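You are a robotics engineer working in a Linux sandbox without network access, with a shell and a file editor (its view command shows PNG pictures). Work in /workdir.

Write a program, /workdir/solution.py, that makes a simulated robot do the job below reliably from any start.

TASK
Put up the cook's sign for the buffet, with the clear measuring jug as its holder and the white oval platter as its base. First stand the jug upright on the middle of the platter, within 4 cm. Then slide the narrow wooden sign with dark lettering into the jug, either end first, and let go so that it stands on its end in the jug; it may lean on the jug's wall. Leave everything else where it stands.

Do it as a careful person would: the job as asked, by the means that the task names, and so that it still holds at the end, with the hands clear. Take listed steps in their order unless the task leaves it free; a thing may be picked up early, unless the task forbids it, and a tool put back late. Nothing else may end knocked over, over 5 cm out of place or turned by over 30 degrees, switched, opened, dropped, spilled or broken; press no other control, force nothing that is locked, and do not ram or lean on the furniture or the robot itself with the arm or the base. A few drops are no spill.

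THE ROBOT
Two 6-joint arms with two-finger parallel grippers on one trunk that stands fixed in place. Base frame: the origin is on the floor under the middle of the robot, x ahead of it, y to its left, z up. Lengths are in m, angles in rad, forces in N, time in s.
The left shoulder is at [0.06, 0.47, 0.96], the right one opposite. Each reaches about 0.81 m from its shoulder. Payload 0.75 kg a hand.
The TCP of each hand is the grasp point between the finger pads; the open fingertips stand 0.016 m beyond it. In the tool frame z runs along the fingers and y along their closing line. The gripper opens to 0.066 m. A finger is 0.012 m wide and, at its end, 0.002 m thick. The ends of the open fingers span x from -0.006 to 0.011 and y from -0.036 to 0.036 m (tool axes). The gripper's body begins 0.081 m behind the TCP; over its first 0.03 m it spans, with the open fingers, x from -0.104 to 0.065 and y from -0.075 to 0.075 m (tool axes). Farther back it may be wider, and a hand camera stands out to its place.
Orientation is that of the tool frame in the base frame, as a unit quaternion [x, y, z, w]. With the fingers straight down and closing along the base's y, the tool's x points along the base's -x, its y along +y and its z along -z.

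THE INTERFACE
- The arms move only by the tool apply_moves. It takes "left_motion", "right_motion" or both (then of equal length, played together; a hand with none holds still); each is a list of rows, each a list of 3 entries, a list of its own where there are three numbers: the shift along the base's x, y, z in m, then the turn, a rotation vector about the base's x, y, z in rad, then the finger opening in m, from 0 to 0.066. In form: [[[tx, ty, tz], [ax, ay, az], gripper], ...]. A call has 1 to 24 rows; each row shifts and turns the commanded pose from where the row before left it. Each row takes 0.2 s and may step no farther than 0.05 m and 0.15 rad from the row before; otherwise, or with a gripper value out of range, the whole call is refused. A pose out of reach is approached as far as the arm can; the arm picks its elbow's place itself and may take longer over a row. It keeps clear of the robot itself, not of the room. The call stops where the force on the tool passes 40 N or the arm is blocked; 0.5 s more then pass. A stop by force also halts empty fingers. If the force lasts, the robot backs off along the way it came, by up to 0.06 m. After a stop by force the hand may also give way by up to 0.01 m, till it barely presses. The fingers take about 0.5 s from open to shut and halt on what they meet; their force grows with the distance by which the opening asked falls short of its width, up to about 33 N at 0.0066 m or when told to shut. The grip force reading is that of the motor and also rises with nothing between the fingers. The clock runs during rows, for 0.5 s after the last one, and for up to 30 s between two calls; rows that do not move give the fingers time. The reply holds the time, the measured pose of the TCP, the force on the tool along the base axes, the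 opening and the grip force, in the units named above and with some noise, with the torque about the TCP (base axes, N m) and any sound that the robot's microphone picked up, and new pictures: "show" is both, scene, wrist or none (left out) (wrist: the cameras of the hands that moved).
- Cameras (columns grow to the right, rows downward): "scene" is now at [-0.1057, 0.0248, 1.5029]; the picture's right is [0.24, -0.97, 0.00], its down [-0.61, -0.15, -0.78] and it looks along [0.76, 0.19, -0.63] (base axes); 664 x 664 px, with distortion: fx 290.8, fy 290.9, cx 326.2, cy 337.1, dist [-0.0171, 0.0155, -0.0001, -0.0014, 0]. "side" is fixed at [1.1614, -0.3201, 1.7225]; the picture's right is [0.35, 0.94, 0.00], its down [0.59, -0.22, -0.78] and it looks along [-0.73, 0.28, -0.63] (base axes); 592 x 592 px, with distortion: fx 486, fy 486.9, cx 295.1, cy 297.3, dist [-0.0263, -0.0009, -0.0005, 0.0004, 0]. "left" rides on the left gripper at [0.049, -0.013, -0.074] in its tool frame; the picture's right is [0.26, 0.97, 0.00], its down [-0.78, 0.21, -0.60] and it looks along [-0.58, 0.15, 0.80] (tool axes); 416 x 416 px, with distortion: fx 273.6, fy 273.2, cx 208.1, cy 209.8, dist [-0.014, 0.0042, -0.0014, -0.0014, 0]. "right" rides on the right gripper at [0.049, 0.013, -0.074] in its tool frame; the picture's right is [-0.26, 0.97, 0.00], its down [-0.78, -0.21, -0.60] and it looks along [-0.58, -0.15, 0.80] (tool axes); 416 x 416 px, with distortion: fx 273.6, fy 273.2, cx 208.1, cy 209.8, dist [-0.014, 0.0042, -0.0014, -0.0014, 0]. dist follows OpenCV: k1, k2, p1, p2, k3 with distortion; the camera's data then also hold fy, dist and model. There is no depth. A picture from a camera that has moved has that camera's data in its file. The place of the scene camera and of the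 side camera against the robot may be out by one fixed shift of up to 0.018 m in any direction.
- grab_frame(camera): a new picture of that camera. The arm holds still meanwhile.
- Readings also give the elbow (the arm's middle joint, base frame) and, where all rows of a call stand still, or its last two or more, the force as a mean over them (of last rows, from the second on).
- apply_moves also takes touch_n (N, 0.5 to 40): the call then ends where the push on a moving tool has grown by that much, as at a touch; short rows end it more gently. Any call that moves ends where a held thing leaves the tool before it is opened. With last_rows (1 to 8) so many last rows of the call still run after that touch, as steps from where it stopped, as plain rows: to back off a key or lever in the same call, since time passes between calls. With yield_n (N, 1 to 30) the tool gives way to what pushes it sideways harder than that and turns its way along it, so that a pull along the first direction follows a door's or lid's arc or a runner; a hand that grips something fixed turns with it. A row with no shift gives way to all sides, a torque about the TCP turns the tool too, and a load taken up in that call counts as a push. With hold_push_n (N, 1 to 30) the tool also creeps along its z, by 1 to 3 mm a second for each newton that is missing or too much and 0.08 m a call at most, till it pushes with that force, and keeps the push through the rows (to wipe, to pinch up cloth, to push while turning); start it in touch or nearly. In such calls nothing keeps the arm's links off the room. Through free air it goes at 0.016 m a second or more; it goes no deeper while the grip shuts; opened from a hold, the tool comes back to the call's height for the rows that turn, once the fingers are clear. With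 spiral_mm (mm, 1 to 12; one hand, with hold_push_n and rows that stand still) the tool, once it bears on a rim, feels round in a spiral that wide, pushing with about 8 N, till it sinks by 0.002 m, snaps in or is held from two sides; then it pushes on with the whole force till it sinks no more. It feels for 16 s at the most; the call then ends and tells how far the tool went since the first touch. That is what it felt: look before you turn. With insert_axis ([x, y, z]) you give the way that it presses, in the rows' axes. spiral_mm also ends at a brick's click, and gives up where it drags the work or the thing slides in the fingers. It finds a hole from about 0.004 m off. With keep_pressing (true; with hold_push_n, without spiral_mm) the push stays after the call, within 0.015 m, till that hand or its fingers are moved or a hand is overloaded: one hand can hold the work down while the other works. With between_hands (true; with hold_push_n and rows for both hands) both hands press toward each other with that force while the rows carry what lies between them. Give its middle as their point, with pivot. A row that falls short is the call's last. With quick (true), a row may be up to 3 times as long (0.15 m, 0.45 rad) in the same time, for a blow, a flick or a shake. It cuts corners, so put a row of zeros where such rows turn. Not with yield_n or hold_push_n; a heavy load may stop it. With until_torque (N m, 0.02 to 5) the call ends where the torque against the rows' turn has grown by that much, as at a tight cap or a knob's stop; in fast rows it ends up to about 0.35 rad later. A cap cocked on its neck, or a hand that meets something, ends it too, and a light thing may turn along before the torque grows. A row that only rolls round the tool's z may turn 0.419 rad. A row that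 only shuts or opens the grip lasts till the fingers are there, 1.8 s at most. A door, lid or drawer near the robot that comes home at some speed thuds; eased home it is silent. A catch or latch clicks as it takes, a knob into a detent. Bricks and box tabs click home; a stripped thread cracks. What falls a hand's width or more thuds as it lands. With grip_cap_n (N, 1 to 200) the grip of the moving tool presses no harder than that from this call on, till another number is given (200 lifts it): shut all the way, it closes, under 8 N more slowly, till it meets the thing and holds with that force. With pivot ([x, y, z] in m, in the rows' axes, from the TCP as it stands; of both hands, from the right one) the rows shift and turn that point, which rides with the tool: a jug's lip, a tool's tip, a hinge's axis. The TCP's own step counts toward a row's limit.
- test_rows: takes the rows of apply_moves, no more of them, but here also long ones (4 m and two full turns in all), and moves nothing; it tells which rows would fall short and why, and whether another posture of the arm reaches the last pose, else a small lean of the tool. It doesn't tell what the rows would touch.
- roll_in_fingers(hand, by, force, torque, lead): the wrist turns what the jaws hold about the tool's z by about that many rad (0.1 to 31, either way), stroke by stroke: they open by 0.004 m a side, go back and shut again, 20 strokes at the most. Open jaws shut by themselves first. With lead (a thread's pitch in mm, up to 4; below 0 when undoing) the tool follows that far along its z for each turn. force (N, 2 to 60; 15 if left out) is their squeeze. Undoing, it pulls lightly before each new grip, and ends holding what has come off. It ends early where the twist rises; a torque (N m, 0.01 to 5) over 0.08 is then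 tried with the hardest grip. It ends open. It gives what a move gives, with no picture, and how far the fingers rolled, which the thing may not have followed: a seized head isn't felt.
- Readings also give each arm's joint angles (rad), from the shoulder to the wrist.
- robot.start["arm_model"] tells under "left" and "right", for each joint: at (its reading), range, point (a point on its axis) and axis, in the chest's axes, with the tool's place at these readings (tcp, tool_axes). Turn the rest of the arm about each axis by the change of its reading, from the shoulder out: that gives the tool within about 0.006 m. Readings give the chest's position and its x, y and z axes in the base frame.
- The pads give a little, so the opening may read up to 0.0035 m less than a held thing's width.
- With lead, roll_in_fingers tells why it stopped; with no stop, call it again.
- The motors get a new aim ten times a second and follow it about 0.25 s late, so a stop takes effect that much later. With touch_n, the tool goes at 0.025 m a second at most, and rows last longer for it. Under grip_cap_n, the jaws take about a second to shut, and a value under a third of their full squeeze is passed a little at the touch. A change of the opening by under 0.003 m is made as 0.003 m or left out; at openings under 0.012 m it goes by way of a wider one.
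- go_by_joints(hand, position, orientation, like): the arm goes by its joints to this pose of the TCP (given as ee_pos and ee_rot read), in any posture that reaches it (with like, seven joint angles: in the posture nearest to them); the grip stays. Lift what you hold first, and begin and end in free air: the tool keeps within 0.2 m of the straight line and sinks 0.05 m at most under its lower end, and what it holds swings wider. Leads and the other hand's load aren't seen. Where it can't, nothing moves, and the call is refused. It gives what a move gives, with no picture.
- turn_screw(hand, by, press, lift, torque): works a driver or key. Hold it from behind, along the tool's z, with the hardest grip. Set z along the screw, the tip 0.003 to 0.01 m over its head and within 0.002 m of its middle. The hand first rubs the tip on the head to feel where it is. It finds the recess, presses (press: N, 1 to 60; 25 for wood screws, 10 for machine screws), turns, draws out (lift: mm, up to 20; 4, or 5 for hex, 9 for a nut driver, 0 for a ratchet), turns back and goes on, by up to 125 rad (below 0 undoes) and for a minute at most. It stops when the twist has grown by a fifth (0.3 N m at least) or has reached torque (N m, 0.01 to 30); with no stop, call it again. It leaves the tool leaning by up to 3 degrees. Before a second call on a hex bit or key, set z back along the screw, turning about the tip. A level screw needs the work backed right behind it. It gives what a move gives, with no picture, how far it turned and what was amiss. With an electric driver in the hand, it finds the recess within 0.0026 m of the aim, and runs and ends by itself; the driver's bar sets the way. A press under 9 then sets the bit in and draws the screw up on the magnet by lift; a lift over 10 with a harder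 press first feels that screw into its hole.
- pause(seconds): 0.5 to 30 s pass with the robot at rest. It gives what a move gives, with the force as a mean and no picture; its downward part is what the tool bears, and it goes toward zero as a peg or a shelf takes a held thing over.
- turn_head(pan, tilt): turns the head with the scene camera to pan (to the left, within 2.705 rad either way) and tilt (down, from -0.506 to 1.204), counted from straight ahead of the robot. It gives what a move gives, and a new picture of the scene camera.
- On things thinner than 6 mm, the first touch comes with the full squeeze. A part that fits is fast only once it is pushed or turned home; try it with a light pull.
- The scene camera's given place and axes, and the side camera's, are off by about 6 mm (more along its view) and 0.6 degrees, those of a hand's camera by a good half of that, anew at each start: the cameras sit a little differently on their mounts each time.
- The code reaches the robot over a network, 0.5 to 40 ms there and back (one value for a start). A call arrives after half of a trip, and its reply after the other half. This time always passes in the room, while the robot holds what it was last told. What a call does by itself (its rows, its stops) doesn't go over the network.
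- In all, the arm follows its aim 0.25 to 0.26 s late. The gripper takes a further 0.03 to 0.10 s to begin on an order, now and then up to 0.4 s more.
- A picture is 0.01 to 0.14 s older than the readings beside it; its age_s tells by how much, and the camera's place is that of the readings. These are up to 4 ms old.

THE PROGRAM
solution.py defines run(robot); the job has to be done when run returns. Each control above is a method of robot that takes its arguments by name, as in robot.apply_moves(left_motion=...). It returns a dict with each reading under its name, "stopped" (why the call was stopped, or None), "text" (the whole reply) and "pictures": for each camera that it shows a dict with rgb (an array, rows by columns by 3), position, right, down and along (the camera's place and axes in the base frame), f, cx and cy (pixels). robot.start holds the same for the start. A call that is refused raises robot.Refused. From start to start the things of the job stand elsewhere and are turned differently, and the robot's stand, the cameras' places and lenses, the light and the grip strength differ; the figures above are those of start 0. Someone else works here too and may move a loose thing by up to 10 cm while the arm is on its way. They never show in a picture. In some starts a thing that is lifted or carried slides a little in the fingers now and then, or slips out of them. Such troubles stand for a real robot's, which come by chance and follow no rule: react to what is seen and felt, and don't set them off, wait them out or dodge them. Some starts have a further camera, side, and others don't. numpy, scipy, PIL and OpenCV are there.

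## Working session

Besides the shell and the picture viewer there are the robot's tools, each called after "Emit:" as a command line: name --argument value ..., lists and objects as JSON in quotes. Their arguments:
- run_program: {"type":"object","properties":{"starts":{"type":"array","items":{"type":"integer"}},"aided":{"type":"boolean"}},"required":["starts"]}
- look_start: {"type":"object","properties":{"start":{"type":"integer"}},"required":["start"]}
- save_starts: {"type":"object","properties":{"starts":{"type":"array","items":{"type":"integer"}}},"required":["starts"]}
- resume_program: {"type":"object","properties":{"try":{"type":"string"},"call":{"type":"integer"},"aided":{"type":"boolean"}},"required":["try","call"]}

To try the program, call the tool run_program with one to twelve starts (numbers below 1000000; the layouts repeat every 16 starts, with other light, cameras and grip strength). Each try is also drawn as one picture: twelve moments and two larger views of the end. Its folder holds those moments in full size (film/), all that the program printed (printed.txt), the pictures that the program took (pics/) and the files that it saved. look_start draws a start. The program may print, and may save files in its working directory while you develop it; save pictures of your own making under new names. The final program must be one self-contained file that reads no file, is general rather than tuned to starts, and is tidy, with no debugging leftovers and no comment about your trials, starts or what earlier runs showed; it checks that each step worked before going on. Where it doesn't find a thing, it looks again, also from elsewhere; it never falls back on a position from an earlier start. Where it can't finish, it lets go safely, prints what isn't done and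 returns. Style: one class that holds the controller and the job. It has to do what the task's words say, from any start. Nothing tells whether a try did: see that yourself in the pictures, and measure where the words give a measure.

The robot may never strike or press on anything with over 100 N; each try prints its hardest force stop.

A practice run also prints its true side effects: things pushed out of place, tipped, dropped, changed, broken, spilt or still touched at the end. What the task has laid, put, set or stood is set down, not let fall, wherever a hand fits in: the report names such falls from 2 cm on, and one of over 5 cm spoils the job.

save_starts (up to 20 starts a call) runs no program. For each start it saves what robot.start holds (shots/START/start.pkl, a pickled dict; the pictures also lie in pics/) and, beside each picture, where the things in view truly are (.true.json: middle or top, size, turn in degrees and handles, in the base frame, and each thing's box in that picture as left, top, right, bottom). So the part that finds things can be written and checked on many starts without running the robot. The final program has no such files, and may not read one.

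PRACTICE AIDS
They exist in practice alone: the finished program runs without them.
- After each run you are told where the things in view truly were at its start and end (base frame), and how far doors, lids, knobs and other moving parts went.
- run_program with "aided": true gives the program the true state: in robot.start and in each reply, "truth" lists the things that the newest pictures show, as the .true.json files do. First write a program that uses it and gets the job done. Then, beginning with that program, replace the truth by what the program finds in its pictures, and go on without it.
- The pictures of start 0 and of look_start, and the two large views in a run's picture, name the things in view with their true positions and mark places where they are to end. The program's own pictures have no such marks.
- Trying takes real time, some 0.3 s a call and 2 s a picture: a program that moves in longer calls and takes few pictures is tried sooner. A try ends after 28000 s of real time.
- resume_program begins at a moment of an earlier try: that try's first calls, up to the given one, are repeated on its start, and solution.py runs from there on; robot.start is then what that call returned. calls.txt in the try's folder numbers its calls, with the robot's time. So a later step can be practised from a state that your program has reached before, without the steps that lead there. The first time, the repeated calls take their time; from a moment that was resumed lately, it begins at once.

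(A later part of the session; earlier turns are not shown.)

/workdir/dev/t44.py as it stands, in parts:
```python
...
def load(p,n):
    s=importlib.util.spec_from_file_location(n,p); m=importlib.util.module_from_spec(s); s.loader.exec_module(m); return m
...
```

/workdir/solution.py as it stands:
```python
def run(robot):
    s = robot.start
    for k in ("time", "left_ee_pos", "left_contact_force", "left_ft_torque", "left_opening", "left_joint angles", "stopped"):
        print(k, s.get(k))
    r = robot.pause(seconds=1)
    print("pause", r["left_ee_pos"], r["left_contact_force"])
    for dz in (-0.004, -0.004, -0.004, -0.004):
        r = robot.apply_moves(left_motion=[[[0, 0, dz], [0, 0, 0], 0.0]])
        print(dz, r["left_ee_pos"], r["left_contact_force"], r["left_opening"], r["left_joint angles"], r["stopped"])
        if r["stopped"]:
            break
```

Emit:
resume_program --try "057_start40010" --call 158 --aided true

```text
start 40010: the program ran to its end; ended at 232 s after 5 calls; force stops 1, the hardest at 40 N; side effects: measuring jug is still touched; picture: runs/059_start40010/film.png
truly, at the start (base frame, m): measuring jug middle [0.422, -0.227, 0.982], turned -121.0 degrees; serving platter middle [0.639, 0.208, 0.924], turned -91.0 degrees; wooden sign middle [0.475, 0.119, 0.932], turned 84.0 degrees; dial middle [0.67, -0.51, 0.958], turned to 0.0 degrees (shut 0.0, open 355.0); kitchen timer middle [0.67, -0.51, 0.927], turned -105.0 degrees
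truly, at the end (base frame, m): measuring jug middle [0.649, 0.181, 0.999], turned -87.0 degrees; serving platter middle [0.639, 0.208, 0.924], turned -91.0 degrees; wooden sign middle [0.475, 0.119, 0.932], turned 84.0 degrees; pan unit drawer middle [0.606, 0.37, 0.786], slid to 0.0 (shut 0.0, open 0.495); tongs lock ring middle [0.823, -0.074, 0.929], slid to -0.0 (shut 0.0, open 0.013); heat dial middle [0.956, 0.114, 1.003], turned to 40.0 degrees (shut 0.0, open 220.0); heat control middle [0.965, 0.146, 0.98], turned -90.0 degrees; glass lid middle [0.97, 0.313, 1.093], turned -109.0 degrees; electric skillet middle [0.968, 0.319, 0.992], turned -90.0 degrees; bamboo board middle [0.945, 0.307, 0.919], turned -90.0 degrees; dial middle [0.67, -0.51, 0.958], turned to 0.0 degrees (shut 0.0, open 355.0); plate middle [0.922, -0.088, 0.92], turned -90.0 degrees; kitchen timer middle [0.67, -0.51, 0.927], turned -105.0 degrees
truly, parts that move: dial turns from 0 (shut) to 355 (open) degrees: 0 at the start, 0 to 0 on the way, 0 at the end; pan unit drawer slides from 0 (shut) to 495 (open) mm: 0 at the start, 0 to 0 on the way, 0 at the end; tongs lock ring slides from 0 (shut) to 13 (open) mm: -0 at the start, -0 to -0 on the way, -0 at the end; heat dial turns from 0 (shut) to 220 (open) degrees: 40 at the start, 40 to 40 on the way, 40 at the end
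time 227.5
left_ee_pos [0.597, 0.1777, 1.0716]
left_contact_force [-1.4, 0.9, -1.6]
left_ft_torque [-0.23, -0.14, 0.02]
left_opening 0.0027
left_joint angles [0.396, 0.674, 0.0, 0.618, 0.323, 1.388, 2.609]
stopped stopped in row 2 (left hand): the force on the tool passed its limit at 40 N (the readings are from after the stop); the commanded pose is now the measured one
pause [0.597, 0.1777, 1.0715] [-3.3, 1.1, -2.5]
-0.004 [0.5972, 0.1777, 1.0682] [14.5, -6.9, 8.8] 0.0027 [0.396, 0.672, 0.0, 0.632, 0.323, 1.379, 2.609] None
-0.004 [0.5977, 0.1777, 1.0588] [21.2, -8.3, 9.1] 0.0027 [0.396, 0.668, 0.0, 0.665, 0.323, 1.356, 2.602] None
-0.004 [0.5982, 0.1777, 1.0542] [24.1, -9.9, 10.6] 0.0027 [0.396, 0.667, 0.0, 0.682, 0.323, 1.344, 2.597] None
-0.004 [0.5974, 0.1775, 1.0536] [26.7, -12.6, 14.0] 0.0027 [0.396, 0.653, 0.0, 0.716, 0.326, 1.321, 2.587] None
```

```bash
cd /workdir; cp dev/old/v11/final.py solution.py; md5sum solution.py
```

```text
edb5d18e4bb91feb9387141c6a334fac  solution.py
```

Emit:
run_program --starts '[50000,50001,50002,50003,50004,50005,50006,50007]'

```text
start 50000: the program ran to its end; ended at 304 s after 192 calls; force stops 0; side effects: none; picture: runs/060_start50000/film.png
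truly, at the start (base frame, m): measuring jug middle [0.527, -0.018, 0.982], turned -97.0 degrees; serving platter middle [0.62, 0.32, 0.924], turned -90.0 degrees; wooden sign middle [0.429, 0.228, 0.932], turned 113.0 degrees; dial middle [0.67, -0.41, 0.958], turned to 0.0 degrees (shut 0.0, open 355.0); kitchen timer middle [0.67, -0.41, 0.927], turned -105.0 degrees
truly, at the end (base frame, m): measuring jug middle [0.622, 0.308, 0.989], turned -63.0 degrees; serving platter middle [0.62, 0.32, 0.924], turned -90.0 degrees; wooden sign middle [0.614, 0.32, 1.005], turned -69.0 degrees; dial middle [0.67, -0.41, 0.958], turned to 0.0 degrees (shut 0.0, open 355.0); kitchen timer middle [0.67, -0.41, 0.927], turned -105.0 degrees
truly, parts that move: dial turns from 0 (shut) to 355 (open) degrees: 0 at the start, 0 to 0 on the way, 0 at the end; ketchup bottle flip lid turns from 0 (shut) to 150 (open) degrees: -0 at the start, -0 to -0 on the way, -0 at the end; top linen unit drawer slides from 0 (shut) to 495 (open) mm: 0 at the start, 0 to 0 on the way, 0 at the end; tongs lock ring slides from 0 (shut) to 13 (open) mm: -0 at the start, -0 to -0 on the way, -0 at the end; second linen unit drawer slides from 0 (shut) to 495 (open) mm: 0 at the start, 0 to 0 on the way, 0 at the end; pan unit drawer slides from 0 (shut) to 495 (open) mm: 0 at the start, 0 to 0 on the way, 0 at the end; heat dial turns from 0 (shut) to 220 (open) degrees: 40 at the start, 40 to 40 on the way, 40 at the end
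Done.

start 50001: the program ran to its end; ended at 148 s after 105 calls; force stops 0; side effects: none; picture: runs/060_start50001/film.png
truly, at the start (base frame, m): measuring jug middle [0.429, 0.027, 0.982], turned -16.0 degrees; serving platter middle [0.62, 0.32, 0.924], turned -90.0 degrees; wooden sign middle [0.389, 0.325, 0.932], turned 110.0 degrees; dial middle [0.67, -0.41, 0.958], turned to 0.0 degrees (shut 0.0, open 355.0); kitchen timer middle [0.67, -0.41, 0.927], turned -105.0 degrees
truly, at the end (base frame, m): measuring jug middle [0.627, 0.325, 0.989], turned 34.0 degrees; serving platter middle [0.62, 0.32, 0.924], turned -90.0 degrees; wooden sign middle [0.616, 0.318, 1.005], turned 33.0 degrees; dial middle [0.67, -0.41, 0.958], turned to 0.0 degrees (shut 0.0, open 355.0); kitchen timer middle [0.67, -0.41, 0.927], turned -105.0 degrees
truly, parts that move: dial turns from 0 (shut) to 355 (open) degrees: 0 at the start, 0 to 0 on the way, 0 at the end; top linen unit drawer slides from 0 (shut) to 495 (open) mm: 0 at the start, 0 to 0 on the way, 0 at the end; tongs lock ring slides from 0 (shut) to 13 (open) mm: -0 at the start, -0 to -0 on the way, -0 at the end; pan unit drawer slides from 0 (shut) to 495 (open) mm: 0 at the start, 0 to 0 on the way, 0 at the end; heat dial turns from 0 (shut) to 220 (open) degrees: 40 at the start, 40 to 40 on the way, 40 at the end
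Trouble: the jug has slid in the fingers
Done.

start 50002: the program ran to its end; ended at 195 s after 138 calls; force stops 0; side effects: none; picture: runs/060_start50002/film.png
truly, at the start (base frame, m): measuring jug middle [0.535, -0.098, 0.982], turned -111.0 degrees; serving platter middle [0.52, 0.22, 0.924], turned -90.0 degrees; wooden sign middle [0.294, 0.249, 0.932], turned -118.0 degrees; dial middle [0.57, -0.51, 0.958], turned to 0.0 degrees (shut 0.0, open 355.0); kitchen timer middle [0.57, -0.51, 0.927], turned -105.0 degrees; sauce bowl middle [0.59, -0.3, 0.933], turned -90.0 degrees; sauce spoon middle [0.61, -0.4, 0.919], turned 3.0 degrees; green tomato slice middle [0.6, 0.659, 0.92], turned 98.0 degrees; pan unit drawer middle [0.506, 0.37, 0.786], slid to 0.0 (shut 0.0, open 0.495)
truly, at the end (base frame, m): measuring jug middle [0.52, 0.212, 0.989], turned -71.0 degrees; serving platter middle [0.52, 0.22, 0.924], turned -90.0 degrees; wooden sign middle [0.516, 0.227, 1.005], turned 109.0 degrees; dial middle [0.57, -0.51, 0.958], turned to 0.0 degrees (shut 0.0, open 355.0); kitchen timer middle [0.57, -0.51, 0.927], turned -105.0 degrees; sauce bowl middle [0.59, -0.3, 0.933], turned -90.0 degrees; sauce spoon middle [0.61, -0.4, 0.919], turned 3.0 degrees; green tomato slice middle [0.6, 0.659, 0.92], turned 98.0 degrees; pan unit drawer middle [0.506, 0.37, 0.786], slid to 0.0 (shut 0.0, open 0.495)
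truly, parts that move: dial turns from 0 (shut) to 355 (open) degrees: 0 at the start, 0 to 0 on the way, 0 at the end; pan unit drawer slides from 0 (shut) to 495 (open) mm: 0 at the start, 0 to 0 on the way, 0 at the end; ketchup bottle flip lid turns from 0 (shut) to 150 (open) degrees: -0 at the start, -0 to -0 on the way, -0 at the end; top linen unit drawer slides from 0 (shut) to 495 (open) mm: 0 at the start, 0 to 0 on the way, 0 at the end; tongs lock ring slides from 0 (shut) to 13 (open) mm: -0 at the start, -0 to -0 on the way, -0 at the end; heat dial turns from 0 (shut) to 220 (open) degrees: 40 at the start, 40 to 40 on the way, 40 at the end; second linen unit drawer slides from 0 (shut) to 495 (open) mm: 0 at the start, 0 to 0 on the way, 0 at the end
Trouble: the jug is no longer where it was
Done.

start 50003: the program ran to its end; ended at 162 s after 112 calls; force stops 0; side effects: none; picture: runs/060_start50003/film.png
truly, at the start (base frame, m): measuring jug middle [0.47, -0.159, 0.982], turned -131.0 degrees; serving platter middle [0.68, 0.285, 0.924], turned -86.0 degrees; wooden sign middle [0.448, 0.137, 0.932], turned 93.0 degrees
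truly, at the end (base frame, m): measuring jug middle [0.66, 0.269, 0.989], turned -75.0 degrees; serving platter middle [0.68, 0.285, 0.924], turned -86.0 degrees; wooden sign middle [0.657, 0.283, 1.005], turned -76.0 degrees
truly, parts that move: dial turns from 0 (shut) to 355 (open) degrees: 0 at the start, 0 to 0 on the way, 0 at the end; top linen unit drawer slides from 0 (shut) to 495 (open) mm: 0 at the start, 0 to 0 on the way, 0 at the end; tongs lock ring slides from 0 (shut) to 13 (open) mm: -0 at the start, -0 to -0 on the way, -0 at the end; pan unit drawer slides from 0 (shut) to 495 (open) mm: 0 at the start, 0 to 0 on the way, 0 at the end; heat dial turns from 0 (shut) to 220 (open) degrees: 40 at the start, 40 to 40 on the way, 40 at the end
Done.

start 50004: the program ran to its end; ended at 647 s after 430 calls; force stops 1, the hardest at 40 N; side effects: cook sign on the floor; cook sign was dropped, not set down; picture: runs/060_start50004/film.png
truly, at the start (base frame, m): measuring jug middle [0.55, -0.008, 0.982], turned 66.0 degrees; serving platter middle [0.551, 0.352, 0.924], turned 100.0 degrees; wooden sign middle [0.359, 0.186, 0.932], turned 89.0 degrees; dial middle [0.62, -0.46, 0.958], turned to 0.0 degrees (shut 0.0, open 355.0); kitchen timer middle [0.62, -0.46, 0.927], turned -105.0 degrees
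truly, at the end (base frame, m): measuring jug middle [0.563, 0.344, 0.989], turned 99.0 degrees; serving platter middle [0.558, 0.357, 0.924], turned 104.0 degrees; wooden sign middle [0.203, 0.572, 0.01], turned -169.0 degrees; dial middle [0.62, -0.46, 0.958], turned to 0.0 degrees (shut 0.0, open 355.0); kitchen timer middle [0.62, -0.46, 0.927], turned -105.0 degrees
truly, parts that move: dial turns from 0 (shut) to 355 (open) degrees: 0 at the start, 0 to 0 on the way, 0 at the end; ketchup bottle flip lid turns from 0 (shut) to 150 (open) degrees: -0 at the start, -0 to -0 on the way, -0 at the end; top linen unit drawer slides from 0 (shut) to 495 (open) mm: 0 at the start, 0 to 0 on the way, 0 at the end; tongs lock ring slides from 0 (shut) to 13 (open) mm: -0 at the start, -0 to -0 on the way, -0 at the end; heat dial turns from 0 (shut) to 220 (open) degrees: 40 at the start, 40 to 40 on the way, 40 at the end; second linen unit drawer slides from 0 (shut) to 495 (open) mm: 0 at the start, 0 to 0 on the way, 0 at the end; pan unit drawer slides from 0 (shut) to 495 (open) mm: 0 at the start, 0 to 0 on the way, 0 at the end
Trouble: the jug has slid in the fingers
Trouble: the sign slipped out of the left hand
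Trouble: the jug is no longer where it was
Trouble: the sign slipped out of the left hand
Trouble: the sign slipped out of the left hand
Trouble: the sign slipped out of the left hand
Trouble: stopped in row 1 (left hand): the force on the tool passed its limit at 40 N (the readings are from after the stop); the commanded pose is now the measured one
Trouble: the sign is not where it was seen
Trouble: the sign was not found
Trouble: the sign was not found
Trouble: the sign was not found
Trouble: the sign was not found
Not done: the sign does not stand in the jug

start 50005: the program ran to its end; ended at 160 s after 114 calls; force stops 0; side effects: none; picture: runs/060_start50005/film.png
truly, at the start (base frame, m): measuring jug middle [0.406, -0.117, 0.982], turned -117.0 degrees; serving platter middle [0.578, 0.336, 0.924], turned 97.0 degrees; wooden sign middle [0.358, 0.196, 0.932], turned -62.0 degrees; dial middle [0.62, -0.46, 0.958], turned to 0.0 degrees (shut 0.0, open 355.0); kitchen timer middle [0.62, -0.46, 0.927], turned -105.0 degrees
truly, at the end (base frame, m): measuring jug middle [0.583, 0.326, 0.989], turned -61.0 degrees; serving platter middle [0.578, 0.336, 0.924], turned 97.0 degrees; wooden sign middle [0.577, 0.338, 1.005], turned 121.0 degrees; dial middle [0.62, -0.46, 0.958], turned to 0.0 degrees (shut 0.0, open 355.0); kitchen timer middle [0.62, -0.46, 0.927], turned -105.0 degrees
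truly, parts that move: dial turns from 0 (shut) to 355 (open) degrees: 0 at the start, 0 to 0 on the way, 0 at the end; top linen unit drawer slides from 0 (shut) to 495 (open) mm: 0 at the start, 0 to 0 on the way, 0 at the end; tongs lock ring slides from 0 (shut) to 13 (open) mm: -0 at the start, -0 to -0 on the way, -0 at the end; second linen unit drawer slides from 0 (shut) to 495 (open) mm: 0 at the start, 0 to 0 on the way, 0 at the end; pan unit drawer slides from 0 (shut) to 495 (open) mm: 0 at the start, 0 to 0 on the way, 0 at the end; heat dial turns from 0 (shut) to 220 (open) degrees: 40 at the start, 40 to 40 on the way, 40 at the end
Done.

start 50006: the program ran to its end; ended at 163 s after 116 calls; force stops 0; side effects: none; picture: runs/060_start50006/film.png
truly, at the start (base frame, m): measuring jug middle [0.452, -0.03, 0.982], turned 45.0 degrees; serving platter middle [0.579, 0.335, 0.924], turned 94.0 degrees; wooden sign middle [0.377, 0.349, 0.932], turned -117.0 degrees; dial middle [0.67, -0.36, 0.958], turned to 0.0 degrees (shut 0.0, open 355.0); kitchen timer middle [0.67, -0.36, 0.927], turned -105.0 degrees
truly, at the end (base frame, m): measuring jug middle [0.586, 0.338, 0.989], turned 108.0 degrees; serving platter middle [0.579, 0.335, 0.924], turned 94.0 degrees; wooden sign middle [0.582, 0.322, 1.005], turned 138.0 degrees; dial middle [0.67, -0.36, 0.958], turned to 0.0 degrees (shut 0.0, open 355.0)
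truly, parts that move: dial turns from 0 (shut) to 355 (open) degrees: 0 at the start, 0 to 0 on the way, 0 at the end; top linen unit drawer slides from 0 (shut) to 495 (open) mm: 0 at the start, 0 to 0 on the way, 0 at the end; tongs lock ring slides from 0 (shut) to 13 (open) mm: -0 at the start, -0 to -0 on the way, -0 at the end; second linen unit drawer slides from 0 (shut) to 495 (open) mm: 0 at the start, 0 to 0 on the way, 0 at the end; pan unit drawer slides from 0 (shut) to 495 (open) mm: 0 at the start, 0 to 0 on the way, 0 at the end; heat dial turns from 0 (shut) to 220 (open) degrees: 40 at the start, 40 to 40 on the way, 40 at the end
Done.

start 50007: the program ran to its end; ended at 207 s after 151 calls; force stops 0; side effects: none; picture: runs/060_start50007/film.png
truly, at the start (base frame, m): measuring jug middle [0.574, 0.002, 0.982], turned 42.0 degrees; serving platter middle [0.604, 0.323, 0.924], turned 81.0 degrees; wooden sign middle [0.381, 0.374, 0.932], turned 81.0 degrees; dial middle [0.67, -0.41, 0.958], turned to 0.0 degrees (shut 0.0, open 355.0); kitchen timer middle [0.67, -0.41, 0.927], turned -105.0 degrees
truly, at the end (base frame, m): measuring jug middle [0.615, 0.333, 0.989], turned 47.0 degrees; serving platter middle [0.604, 0.323, 0.924], turned 81.0 degrees; wooden sign middle [0.61, 0.325, 1.005], turned 42.0 degrees; dial middle [0.67, -0.41, 0.958], turned to 0.0 degrees (shut 0.0, open 355.0); kitchen timer middle [0.67, -0.41, 0.927], turned -105.0 degrees
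truly, parts that move: dial turns from 0 (shut) to 355 (open) degrees: 0 at the start, 0 to 0 on the way, 0 at the end; ketchup bottle flip lid turns from 0 (shut) to 150 (open) degrees: -0 at the start, -0 to -0 on the way, -0 at the end; top linen unit drawer slides from 0 (shut) to 495 (open) mm: 0 at the start, 0 to 0 on the way, 0 at the end; tongs lock ring slides from 0 (shut) to 13 (open) mm: -0 at the start, -0 to -0 on the way, -0 at the end; pan unit drawer slides from 0 (shut) to 495 (open) mm: 0 at the start, 0 to 0 on the way, 0 at the end; heat dial turns from 0 (shut) to 220 (open) degrees: 40 at the start, 40 to 40 on the way, 40 at the end; second linen unit drawer slides from 0 (shut) to 495 (open) mm: 0 at the start, 0 to 0 on the way, 0 at the end
Trouble: the jug is no longer where it was
Trouble: the jug has slid in the fingers
Done.
```

Emit:
run_program --starts '[50008,50009,50010,50011,50012,50013,50014,50015]'

```text
start 50008: the program ran to its end; ended at 149 s after 107 calls; force stops 0; side effects: none; picture: runs/061_start50008/film.png
truly, at the start (base frame, m): measuring jug middle [0.44, -0.118, 0.982], turned 127.0 degrees; serving platter middle [0.596, 0.267, 0.924], turned 92.0 degrees; wooden sign middle [0.388, 0.214, 0.932], turned -56.0 degrees; dial middle [0.67, -0.46, 0.958], turned to 0.0 degrees (shut 0.0, open 355.0); kitchen timer middle [0.67, -0.46, 0.927], turned -105.0 degrees
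truly, at the end (base frame, m): measuring jug middle [0.601, 0.269, 0.989], turned -151.0 degrees; serving platter middle [0.596, 0.267, 0.924], turned 92.0 degrees; wooden sign middle [0.615, 0.277, 1.005], turned 27.0 degrees; dial middle [0.67, -0.46, 0.958], turned to 0.0 degrees (shut 0.0, open 355.0); kitchen timer middle [0.67, -0.46, 0.927], turned -105.0 degrees
truly, parts that move: dial turns from 0 (shut) to 355 (open) degrees: 0 at the start, 0 to 0 on the way, 0 at the end; top linen unit drawer slides from 0 (shut) to 495 (open) mm: 0 at the start, 0 to 0 on the way, 0 at the end; second linen unit drawer slides from 0 (shut) to 495 (open) mm: 0 at the start, 0 to 0 on the way, 0 at the end; tongs lock ring slides from 0 (shut) to 13 (open) mm: -0 at the start, -0 to -0 on the way, -0 at the end; pan unit drawer slides from 0 (shut) to 495 (open) mm: 0 at the start, 0 to 0 on the way, 0 at the end; heat dial turns from 0 (shut) to 220 (open) degrees: 40 at the start, 40 to 40 on the way, 40 at the end
Done.

start 50009: the program ran to its end; ended at 156 s after 113 calls; force stops 0; side effects: none; picture: runs/061_start50009/film.png
truly, at the start (base frame, m): measuring jug middle [0.423, -0.077, 0.982], turned 123.0 degrees; serving platter middle [0.546, 0.401, 0.924], turned 95.0 degrees; wooden sign middle [0.36, 0.297, 0.932], turned 101.0 degrees; dial middle [0.62, -0.36, 0.958], turned to 0.0 degrees (shut 0.0, open 355.0); kitchen timer middle [0.62, -0.36, 0.927], turned -105.0 degrees
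truly, at the end (base frame, m): measuring jug middle [0.549, 0.406, 0.989], turned 135.0 degrees; serving platter middle [0.546, 0.401, 0.924], turned 95.0 degrees; wooden sign middle [0.556, 0.395, 1.005], turned 144.0 degrees; dial middle [0.62, -0.36, 0.958], turned to 0.0 degrees (shut 0.0, open 355.0); kitchen timer middle [0.62, -0.36, 0.927], turned -105.0 degrees
truly, parts that move: dial turns from 0 (shut) to 355 (open) degrees: 0 at the start, 0 to 0 on the way, 0 at the end; top linen unit drawer slides from 0 (shut) to 495 (open) mm: 0 at the start, 0 to 0 on the way, 0 at the end; ketchup bottle flip lid turns from 0 (shut) to 150 (open) degrees: -0 at the start, -0 to -0 on the way, -0 at the end; second linen unit drawer slides from 0 (shut) to 495 (open) mm: 0 at the start, 0 to 0 on the way, 0 at the end; tongs lock ring slides from 0 (shut) to 13 (open) mm: -0 at the start, -0 to -0 on the way, -0 at the end; pan unit drawer slides from 0 (shut) to 495 (open) mm: 0 at the start, 0 to 0 on the way, 0 at the end; heat dial turns from 0 (shut) to 220 (open) degrees: 40 at the start, 40 to 40 on the way, 40 at the end
Done.

start 50010: the program ran to its end; ended at 367 s after 235 calls; force stops 0; side effects: none; picture: runs/061_start50010/film.png
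truly, at the start (base frame, m): measuring jug middle [0.422, -0.227, 0.982], turned -121.0 degrees; serving platter middle [0.639, 0.208, 0.924], turned -91.0 degrees; wooden sign middle [0.475, 0.119, 0.932], turned 84.0 degrees; dial middle [0.67, -0.51, 0.958], turned to 0.0 degrees (shut 0.0, open 355.0); kitchen timer middle [0.67, -0.51, 0.927], turned -105.0 degrees
truly, at the end (base frame, m): measuring jug middle [0.638, 0.2, 0.989], turned -68.0 degrees; serving platter middle [0.643, 0.206, 0.924], turned -90.0 degrees; wooden sign middle [0.63, 0.213, 1.005], turned -77.0 degrees; dial middle [0.67, -0.51, 0.958], turned to 0.0 degrees (shut 0.0, open 355.0); kitchen timer middle [0.67, -0.51, 0.927], turned -105.0 degrees
truly, parts that move: dial turns from 0 (shut) to 355 (open) degrees: 0 at the start, 0 to 0 on the way, 0 at the end; top linen unit drawer slides from 0 (shut) to 495 (open) mm: 0 at the start, 0 to 0 on the way, 0 at the end; second linen unit drawer slides from 0 (shut) to 495 (open) mm: 0 at the start, 0 to 0 on the way, 0 at the end; tongs lock ring slides from 0 (shut) to 13 (open) mm: -0 at the start, -0 to -0 on the way, -0 at the end; pan unit drawer slides from 0 (shut) to 495 (open) mm: 0 at the start, 0 to 0 on the way, 0 at the end; heat dial turns from 0 (shut) to 220 (open) degrees: 40 at the start, 40 to 40 on the way, 40 at the end
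Trouble: the jug is no longer where it was
Trouble: the jug has slid in the fingers
Done.

start 50011: the program ran to its end; ended at 156 s after 104 calls; force stops 0; side effects: none; picture: runs/061_start50011/film.png
truly, at the start (base frame, m): measuring jug middle [0.488, -0.233, 0.982], turned -117.0 degrees; serving platter middle [0.513, 0.105, 0.924], turned -80.0 degrees; wooden sign middle [0.268, 0.156, 0.932], turned -84.0 degrees; dial middle [0.57, -0.61, 0.958], turned to 0.0 degrees (shut 0.0, open 355.0); sauce bowl middle [0.59, -0.4, 0.933], turned -90.0 degrees; kitchen timer middle [0.57, -0.61, 0.927], turned -105.0 degrees; green tomato slice middle [0.6, 0.559, 0.92], turned 98.0 degrees; green tomato slice middle [0.593, 0.644, 0.92], turned 145.0 degrees; sauce spoon middle [0.61, -0.5, 0.919], turned 3.0 degrees; top linen unit drawer middle [0.505, -0.334, 0.78], slid to 0.0 (shut 0.0, open 0.495)
truly, at the end (base frame, m): measuring jug middle [0.515, 0.092, 0.989], turned -70.0 degrees; serving platter middle [0.513, 0.105, 0.924], turned -80.0 degrees; wooden sign middle [0.512, 0.107, 1.005], turned 118.0 degrees; dial middle [0.57, -0.61, 0.958], turned to 0.0 degrees (shut 0.0, open 355.0); sauce bowl middle [0.59, -0.4, 0.933], turned -90.0 degrees; kitchen timer middle [0.57, -0.61, 0.927], turned -105.0 degrees; green tomato slice middle [0.6, 0.559, 0.92], turned 98.0 degrees; green tomato slice middle [0.593, 0.644, 0.92], turned 145.0 degrees; sauce spoon middle [0.61, -0.5, 0.919], turned 3.0 degrees
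truly, parts that move: dial turns from 0 (shut) to 355 (open) degrees: 0 at the start, 0 to 0 on the way, 0 at the end; top linen unit drawer slides from 0 (shut) to 495 (open) mm: 0 at the start, 0 to 0 on the way, 0 at the end; ketchup bottle flip lid turns from 0 (shut) to 150 (open) degrees: -0 at the start, -0 to -0 on the way, -0 at the end; tongs lock ring slides from 0 (shut) to 13 (open) mm: -0 at the start, -0 to -0 on the way, -0 at the end; second linen unit drawer slides from 0 (shut) to 495 (open) mm: 0 at the start, 0 to 0 on the way, 0 at the end; pan unit drawer slides from 0 (shut) to 495 (open) mm: 0 at the start, 0 to 0 on the way, 0 at the end; heat dial turns from 0 (shut) to 220 (open) degrees: 40 at the start, 40 to 40 on the way, 40 at the end
Done.

start 50012: the program ran to its end; ended at 216 s after 151 calls; force stops 0; side effects: none; picture: runs/061_start50012/film.png
truly, at the start (base frame, m): measuring jug middle [0.471, -0.111, 0.982], turned -140.0 degrees; serving platter middle [0.64, 0.385, 0.924], turned -90.0 degrees; wooden sign middle [0.437, 0.362, 0.932], turned 70.0 degrees; dial middle [0.67, -0.41, 0.958], turned to 0.0 degrees (shut 0.0, open 355.0); kitchen timer middle [0.67, -0.41, 0.927], turned -105.0 degrees
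truly, at the end (base frame, m): measuring jug middle [0.641, 0.373, 0.989], turned -58.0 degrees; serving platter middle [0.64, 0.385, 0.924], turned -90.0 degrees; wooden sign middle [0.629, 0.386, 1.005], turned 105.0 degrees; dial middle [0.67, -0.41, 0.958], turned to 0.0 degrees (shut 0.0, open 355.0); kitchen timer middle [0.67, -0.41, 0.927], turned -105.0 degrees
truly, parts that move: dial turns from 0 (shut) to 355 (open) degrees: 0 at the start, 0 to 0 on the way, 0 at the end; top linen unit drawer slides from 0 (shut) to 495 (open) mm: 0 at the start, 0 to 0 on the way, 0 at the end; tongs lock ring slides from 0 (shut) to 13 (open) mm: -0 at the start, -0 to -0 on the way, -0 at the end; ketchup bottle flip lid turns from 0 (shut) to 150 (open) degrees: -0 at the start, -0 to -0 on the way, -0 at the end; second linen unit drawer slides from 0 (shut) to 495 (open) mm: 0 at the start, 0 to 0 on the way, 0 at the end; pan unit drawer slides from 0 (shut) to 495 (open) mm: 0 at the start, 0 to 0 on the way, 0 at the end; heat dial turns from 0 (shut) to 220 (open) degrees: 40 at the start, 40 to 40 on the way, 40 at the end
Trouble: the jug is no longer where it was
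Trouble: the jug has slid in the fingers
Done.

start 50013: the program ran to its end; ended at 177 s after 125 calls; force stops 0; side effects: none; picture: runs/061_start50013/film.png
truly, at the start (base frame, m): measuring jug middle [0.366, -0.126, 0.982], turned 100.0 degrees; serving platter middle [0.498, 0.233, 0.924], turned -88.0 degrees; wooden sign middle [0.306, 0.143, 0.932], turned -103.0 degrees; dial middle [0.57, -0.51, 0.958], turned to 0.0 degrees (shut 0.0, open 355.0); kitchen timer middle [0.57, -0.51, 0.927], turned -105.0 degrees; sauce bowl middle [0.59, -0.3, 0.933], turned -90.0 degrees; sauce spoon middle [0.61, -0.4, 0.919], turned 3.0 degrees; green tomato slice middle [0.6, 0.659, 0.92], turned 98.0 degrees; pan unit drawer middle [0.506, 0.37, 0.786], slid to 0.0 (shut 0.0, open 0.495)
truly, at the end (base frame, m): measuring jug middle [0.496, 0.229, 0.989], turned 120.0 degrees; serving platter middle [0.498, 0.233, 0.924], turned -88.0 degrees; wooden sign middle [0.501, 0.216, 1.005], turned -49.0 degrees; dial middle [0.57, -0.51, 0.958], turned to 0.0 degrees (shut 0.0, open 355.0); kitchen timer middle [0.57, -0.51, 0.927], turned -105.0 degrees; sauce bowl middle [0.59, -0.3, 0.933], turned -90.0 degrees; sauce spoon middle [0.61, -0.4, 0.919], turned 3.0 degrees; green tomato slice middle [0.6, 0.659, 0.92], turned 98.0 degrees; pan unit drawer middle [0.506, 0.37, 0.786], slid to 0.0 (shut 0.0, open 0.495)
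truly, parts that move: dial turns from 0 (shut) to 355 (open) degrees: 0 at the start, 0 to 0 on the way, 0 at the end; pan unit drawer slides from 0 (shut) to 495 (open) mm: 0 at the start, 0 to 0 on the way, 0 at the end; ketchup bottle flip lid turns from 0 (shut) to 150 (open) degrees: -0 at the start, -0 to -0 on the way, -0 at the end; top linen unit drawer slides from 0 (shut) to 495 (open) mm: 0 at the start, 0 to 0 on the way, 0 at the end; tongs lock ring slides from 0 (shut) to 13 (open) mm: -0 at the start, -0 to -0 on the way, -0 at the end; heat dial turns from 0 (shut) to 220 (open) degrees: 40 at the start, 40 to 40 on the way, 40 at the end
Trouble: the jug is no longer where it was
Done.

start 50014: the program ran to its end; ended at 315 s after 214 calls; force stops 0; side effects: none; picture: runs/061_start50014/film.png
truly, at the start (base frame, m): measuring jug middle [0.458, -0.131, 0.982], turned -175.0 degrees; serving platter middle [0.57, 0.17, 0.924], turned -90.0 degrees; wooden sign middle [0.373, 0.195, 0.932], turned -104.0 degrees; dial middle [0.62, -0.56, 0.958], turned to 0.0 degrees (shut 0.0, open 355.0); kitchen timer middle [0.62, -0.56, 0.927], turned -105.0 degrees; sauce bowl middle [0.64, -0.35, 0.933], turned -90.0 degrees; green tomato slice middle [0.65, 0.609, 0.92], turned 98.0 degrees
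truly, at the end (base frame, m): measuring jug middle [0.564, 0.168, 0.989], turned -156.0 degrees; serving platter middle [0.57, 0.17, 0.924], turned -90.0 degrees; wooden sign middle [0.575, 0.174, 1.005], turned 22.0 degrees; dial middle [0.62, -0.56, 0.958], turned to 0.0 degrees (shut 0.0, open 355.0); kitchen timer middle [0.62, -0.56, 0.927], turned -105.0 degrees; sauce bowl middle [0.64, -0.35, 0.933], turned -90.0 degrees; green tomato slice middle [0.65, 0.609, 0.92], turned 98.0 degrees
truly, parts that move: dial turns from 0 (shut) to 355 (open) degrees: 0 at the start, 0 to 0 on the way, 0 at the end; top linen unit drawer slides from 0 (shut) to 495 (open) mm: 0 at the start, 0 to 0 on the way, 0 at the end; ketchup bottle flip lid turns from 0 (shut) to 150 (open) degrees: -0 at the start, -0 to -0 on the way, -0 at the end; tongs lock ring slides from 0 (shut) to 13 (open) mm: -0 at the start, -0 to -0 on the way, -0 at the end; second linen unit drawer slides from 0 (shut) to 495 (open) mm: 0 at the start, 0 to 0 on the way, 0 at the end; pan unit drawer slides from 0 (shut) to 495 (open) mm: 0 at the start, 0 to 0 on the way, 0 at the end; heat dial turns from 0 (shut) to 220 (open) degrees: 40 at the start, 40 to 40 on the way, 40 at the end
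Trouble: the jug has slid in the fingers
Done.

start 50015: the program ran to its end; ended at 225 s after 160 calls; force stops 0; side effects: none; picture: runs/061_start50015/film.png
truly, at the start (base frame, m): measuring jug middle [0.382, -0.151, 0.982], turned 107.0 degrees; serving platter middle [0.555, 0.303, 0.924], turned -92.0 degrees; wooden sign middle [0.312, 0.176, 0.932], turned -70.0 degrees; dial middle [0.57, -0.51, 0.958], turned to 0.0 degrees (shut 0.0, open 355.0); kitchen timer middle [0.57, -0.51, 0.927], turned -105.0 degrees; sauce bowl middle [0.59, -0.3, 0.933], turned -90.0 degrees; sauce spoon middle [0.61, -0.4, 0.919], turned 3.0 degrees; green tomato slice middle [0.6, 0.659, 0.92], turned 98.0 degrees; pan unit drawer middle [0.506, 0.37, 0.786], slid to 0.0 (shut 0.0, open 0.495)
truly, at the end (base frame, m): measuring jug middle [0.554, 0.299, 0.989], turned 132.0 degrees; serving platter middle [0.555, 0.303, 0.924], turned -92.0 degrees; wooden sign middle [0.562, 0.286, 1.005], turned -36.0 degrees; dial middle [0.57, -0.51, 0.958], turned to 0.0 degrees (shut 0.0, open 355.0); kitchen timer middle [0.57, -0.51, 0.927], turned -105.0 degrees; sauce bowl middle [0.59, -0.3, 0.933], turned -90.0 degrees; sauce spoon middle [0.61, -0.4, 0.919], turned 3.0 degrees; green tomato slice middle [0.6, 0.659, 0.92], turned 98.0 degrees; pan unit drawer middle [0.506, 0.37, 0.786], slid to 0.0 (shut 0.0, open 0.495)
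truly, parts that move: dial turns from 0 (shut) to 355 (open) degrees: 0 at the start, 0 to 0 on the way, 0 at the end; pan unit drawer slides from 0 (shut) to 495 (open) mm: 0 at the start, 0 to 0 on the way, 0 at the end; ketchup bottle flip lid turns from 0 (shut) to 150 (open) degrees: -0 at the start, -0 to -0 on the way, -0 at the end; top linen unit drawer slides from 0 (shut) to 495 (open) mm: 0 at the start, 0 to 0 on the way, 0 at the end; tongs lock ring slides from 0 (shut) to 13 (open) mm: -0 at the start, -0 to -0 on the way, -0 at the end; second linen unit drawer slides from 0 (shut) to 495 (open) mm: 0 at the start, 0 to 0 on the way, 0 at the end; heat dial turns from 0 (shut) to 220 (open) degrees: 40 at the start, 40 to 40 on the way, 40 at the end
Trouble: the jug is no longer where it was
Trouble: the jug has slid in the fingers
Done.
```

```bash
cd /workdir; ls runs/060_start50004/pics | grep png | sed 's/.png//' | tr '\n' ' '; echo; awk '{printf "%s:%s ", $1,substr($4,1,2)}' runs/060_start50004/calls.txt | cut -c500-2300
```

```text
000_left 000_right 000_scene 000_side 001_scene 004_right 007_right 013_right 017_scene 024_scene 025_right 035_scene 038_left 041_left 048_left 051_scene 057_scene 058_left 070_scene 073_left 076_left 078_left 081_left 087_left 089_scene 098_scene 099_left 104_scene 105_left 109_scene 110_left 121_scene 124_left 126_left 132_left 134_scene 139_scene 140_left 150_scene 153_left 155_left 161_left 163_scene 169_scene 170_left 180_scene 183_left 185_left 187_left 191_left 193_left 198_scene 199_left 206_scene 209_left 211_left 213_left 217_left 219_left 227_scene 228_left 232_scene 233_left 235_scene 236_left 237_scene 251_scene 254_left 256_left 258_left 261_left 264_left 268_scene 269_left 276_scene 279_left 281_left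 283_left 286_left 289_left 298_scene 301_left 303_left 305_left 312_left 315_left 319_scene 320_left 327_scene 330_left 332_left 334_left 337_left 339_left 350_scene 353_left 355_left 356_scene 358_left 360_left 362_left 367_scene 370_left 372_left 374_left 376_left 378_left 383_right 385_right 391_scene 394_left 396_left 397_scene 399_left 401_left 403_left 408_right 410_right 415_scene 418_left 420_left 421_scene 423_left 425_left 427_left 432_right 434_right 439_scene 442_left 444_left 445_scene 447_left 449_left 451_left 456_right 458_right 
p 86:ap 87:ap 88:gr 89:gr 90:ap 91:ap 92:ap 93:gr 94:gr 95:ap 96:ap 97:ap 98:ap 99:ap 100:go 101:go 102:ap 103:gr 104:go 105:go 106:gr 107:go 108:gr 109:go 110:go 111:go 112:go 113:gr 114:ap 115:gr 116:ap 117:ap 118:ap 119:ap 120:gr 121:gr 122:ap 123:ap 124:ap 125:ap 126:ap 127:go 128:go 129:ap 130:gr 131:go 132:go 133:gr 134:go 135:gr 136:go 137:go 138:go 139:go 140:gr 141:ap 142:gr 143:ap 144:ap 145:ap 146:ap 147:ap 148:gr 149:gr 150:ap 151:ap 152:ap 153:ap 154:ap 155:go 156:go 157:ap 158:gr 159:go 160:go 161:gr 162:go 163:gr 164:go 165:gr 166:go 167:ap 168:gr 169:ap 170:gr 171:ap 172:ap 173:ap 174:gr 175:gr 176:ap 177:ap 178:ap 179:go 180:go 181:ap 182:gr 183:go 184:go 185:gr 186:go 187:gr 188:go 189:gr 190:go 191:ap 192:gr 193:ap 194:gr 195:ap 196:ap 197:ap 198:ap 199:ap 200:ap 201:gr 202:gr 203:ap 204:ap 205:ap 206:gr 207:gr 208:ap 209:gr 210:gr 211:gr 212:ap 213:ap 214:ap 215:ap 216:ap 217:ap 218:ap 219:ap 220:ap 221:go 222:go 223:ap 224:gr 225:go 226:go 227:gr 228:go 229:gr 230:go 231:gr 232:go 233:ap 234:gr 235:ap 236:gr 237:ap 238:ap 239:ap 240:gr 241:gr 242:ap 243:ap 244:ap 245:go 246:go 247:ap 248:gr 249:go 250:go 251:gr 252:go 253:gr 254:go 255:gr 256:go 257:ap 258:gr 259:ap 260:gr 261:ap 262:ap 263:ap 264:ap 265:ap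 266:go 267:go 268:ap 269:gr 270:go 271:go 272:gr 273:go 274:gr 275:go 276:gr 277:go 278:go 279:go 280:go 281:ap 282:ap 283:gr 284:ap 285:gr 286:ap 287:ap 288:ap 289:gr 290:gr 291:ap 292:ap 293:ap 294:go 295:go 296:ap 297:gr 298:go 299:go 300:gr 301:go 302:gr 303:go 304:gr 305:go 306:ap 307:gr 308:ap 309:gr 310:ap 311:ap 312:ap 313:ap 314:ap 315:ap 316:go 317:go 318:ap 319:gr 320:go 321:go 322:gr 323:go 324:gr 325:gr 326:go 327:gr 328:go 329:gr 330:go 331:gr 332:ap 333:ap 334:go 335:go 336:gr 337:go 338:go 339:gr 340:go 341:gr 342:go 343:gr 344:go 
```

View /workdir/runs/060_start50004/film.png

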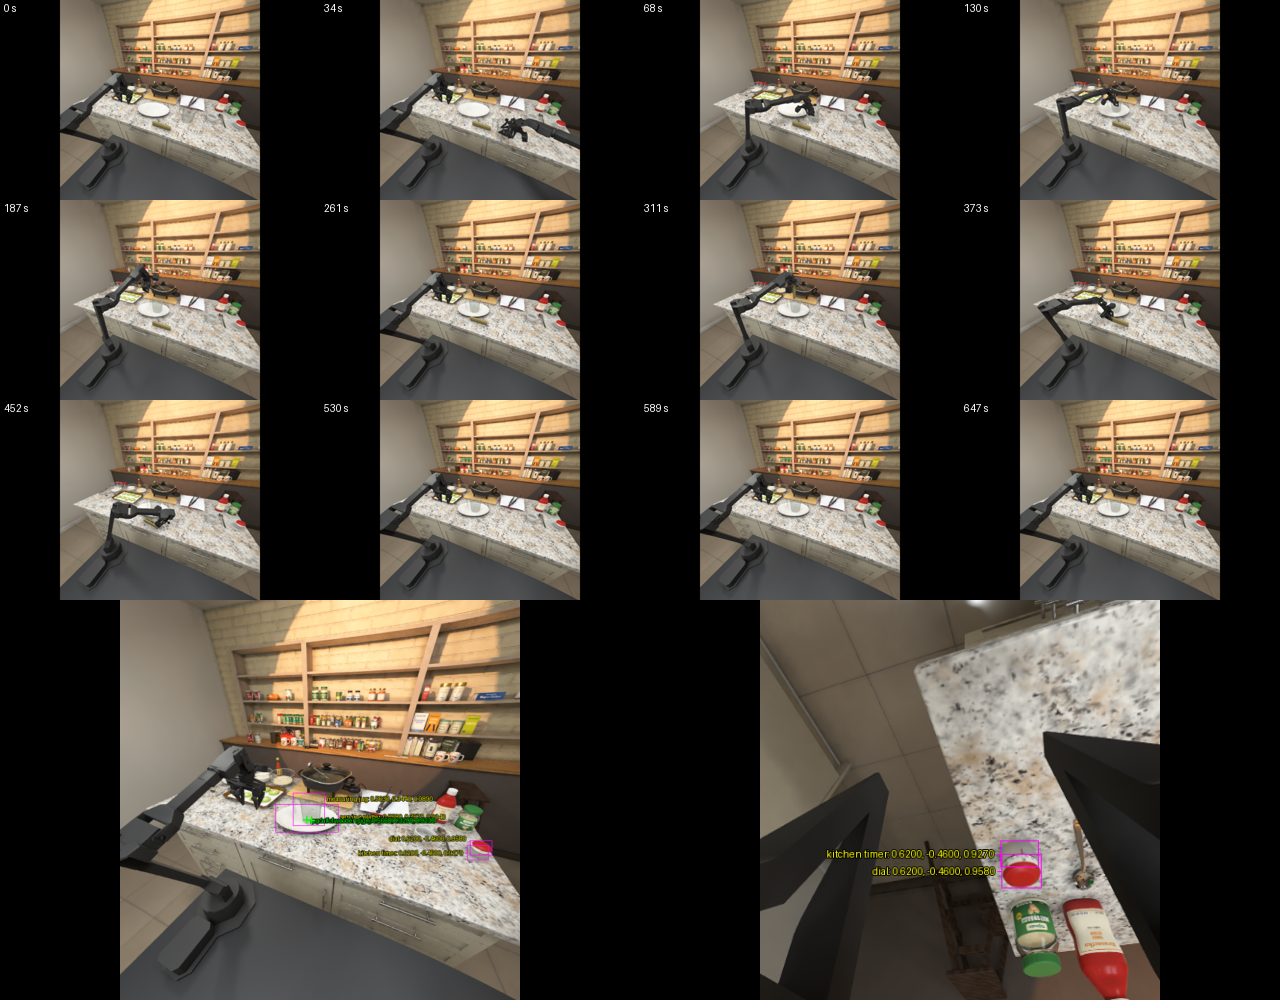

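```bash
cd /workdir/dev; cat > mont.py <<'E'
import sys,cv2,numpy as np,json
sys.path.insert(0,'/workdir/dev')
run=sys.argv[1]; ims=[]; C=np.array(eval(sys.argv[2]))
for n in sys.argv[3:]:
    f=f'/workdir/runs/{run}/pics/{n}'; im=cv2.imread(f+'.png')
    if 'scene' in n:
        d=json.load(open(f+'.json')); v=C-np.array(d['position']); z=v@d['along']
        u,w=int(d['cx']+d['f']*(v@d['right'])/z),int(d['cy']+d['f']*(v@d['down'])/z)
        im=cv2.resize(cv2.getRectSubPix(im,(210,210),(u,w)),(300,300),interpolation=cv2.INTER_CUBIC)
    else: im=cv2.resize(im,(300,300),interpolation=cv2.INTER_AREA)
    cv2.putText(im,n,(3,14),0,0.5,(0,0,255),1); ims.append(im)
while len(ims)%5: ims.append(ims[0]*0)
cv2.imwrite('/workdir/dev/m.png',np.vstack([np.hstack(ims[i:i+5]) for i in range(0,len(ims),5)]))
E
python3 mont.py 060_start50004 "[0.43,0.3,0.97]" 180_scene 193_left 198_scene 199_left 206_scene  219_left 227_scene 228_left 232_scene 233_left 235_scene 236_left 237_scene 251_scene 264_left 268_scene 269_left 276_scene 289_left 298_scene
```

```text
(no output)
```

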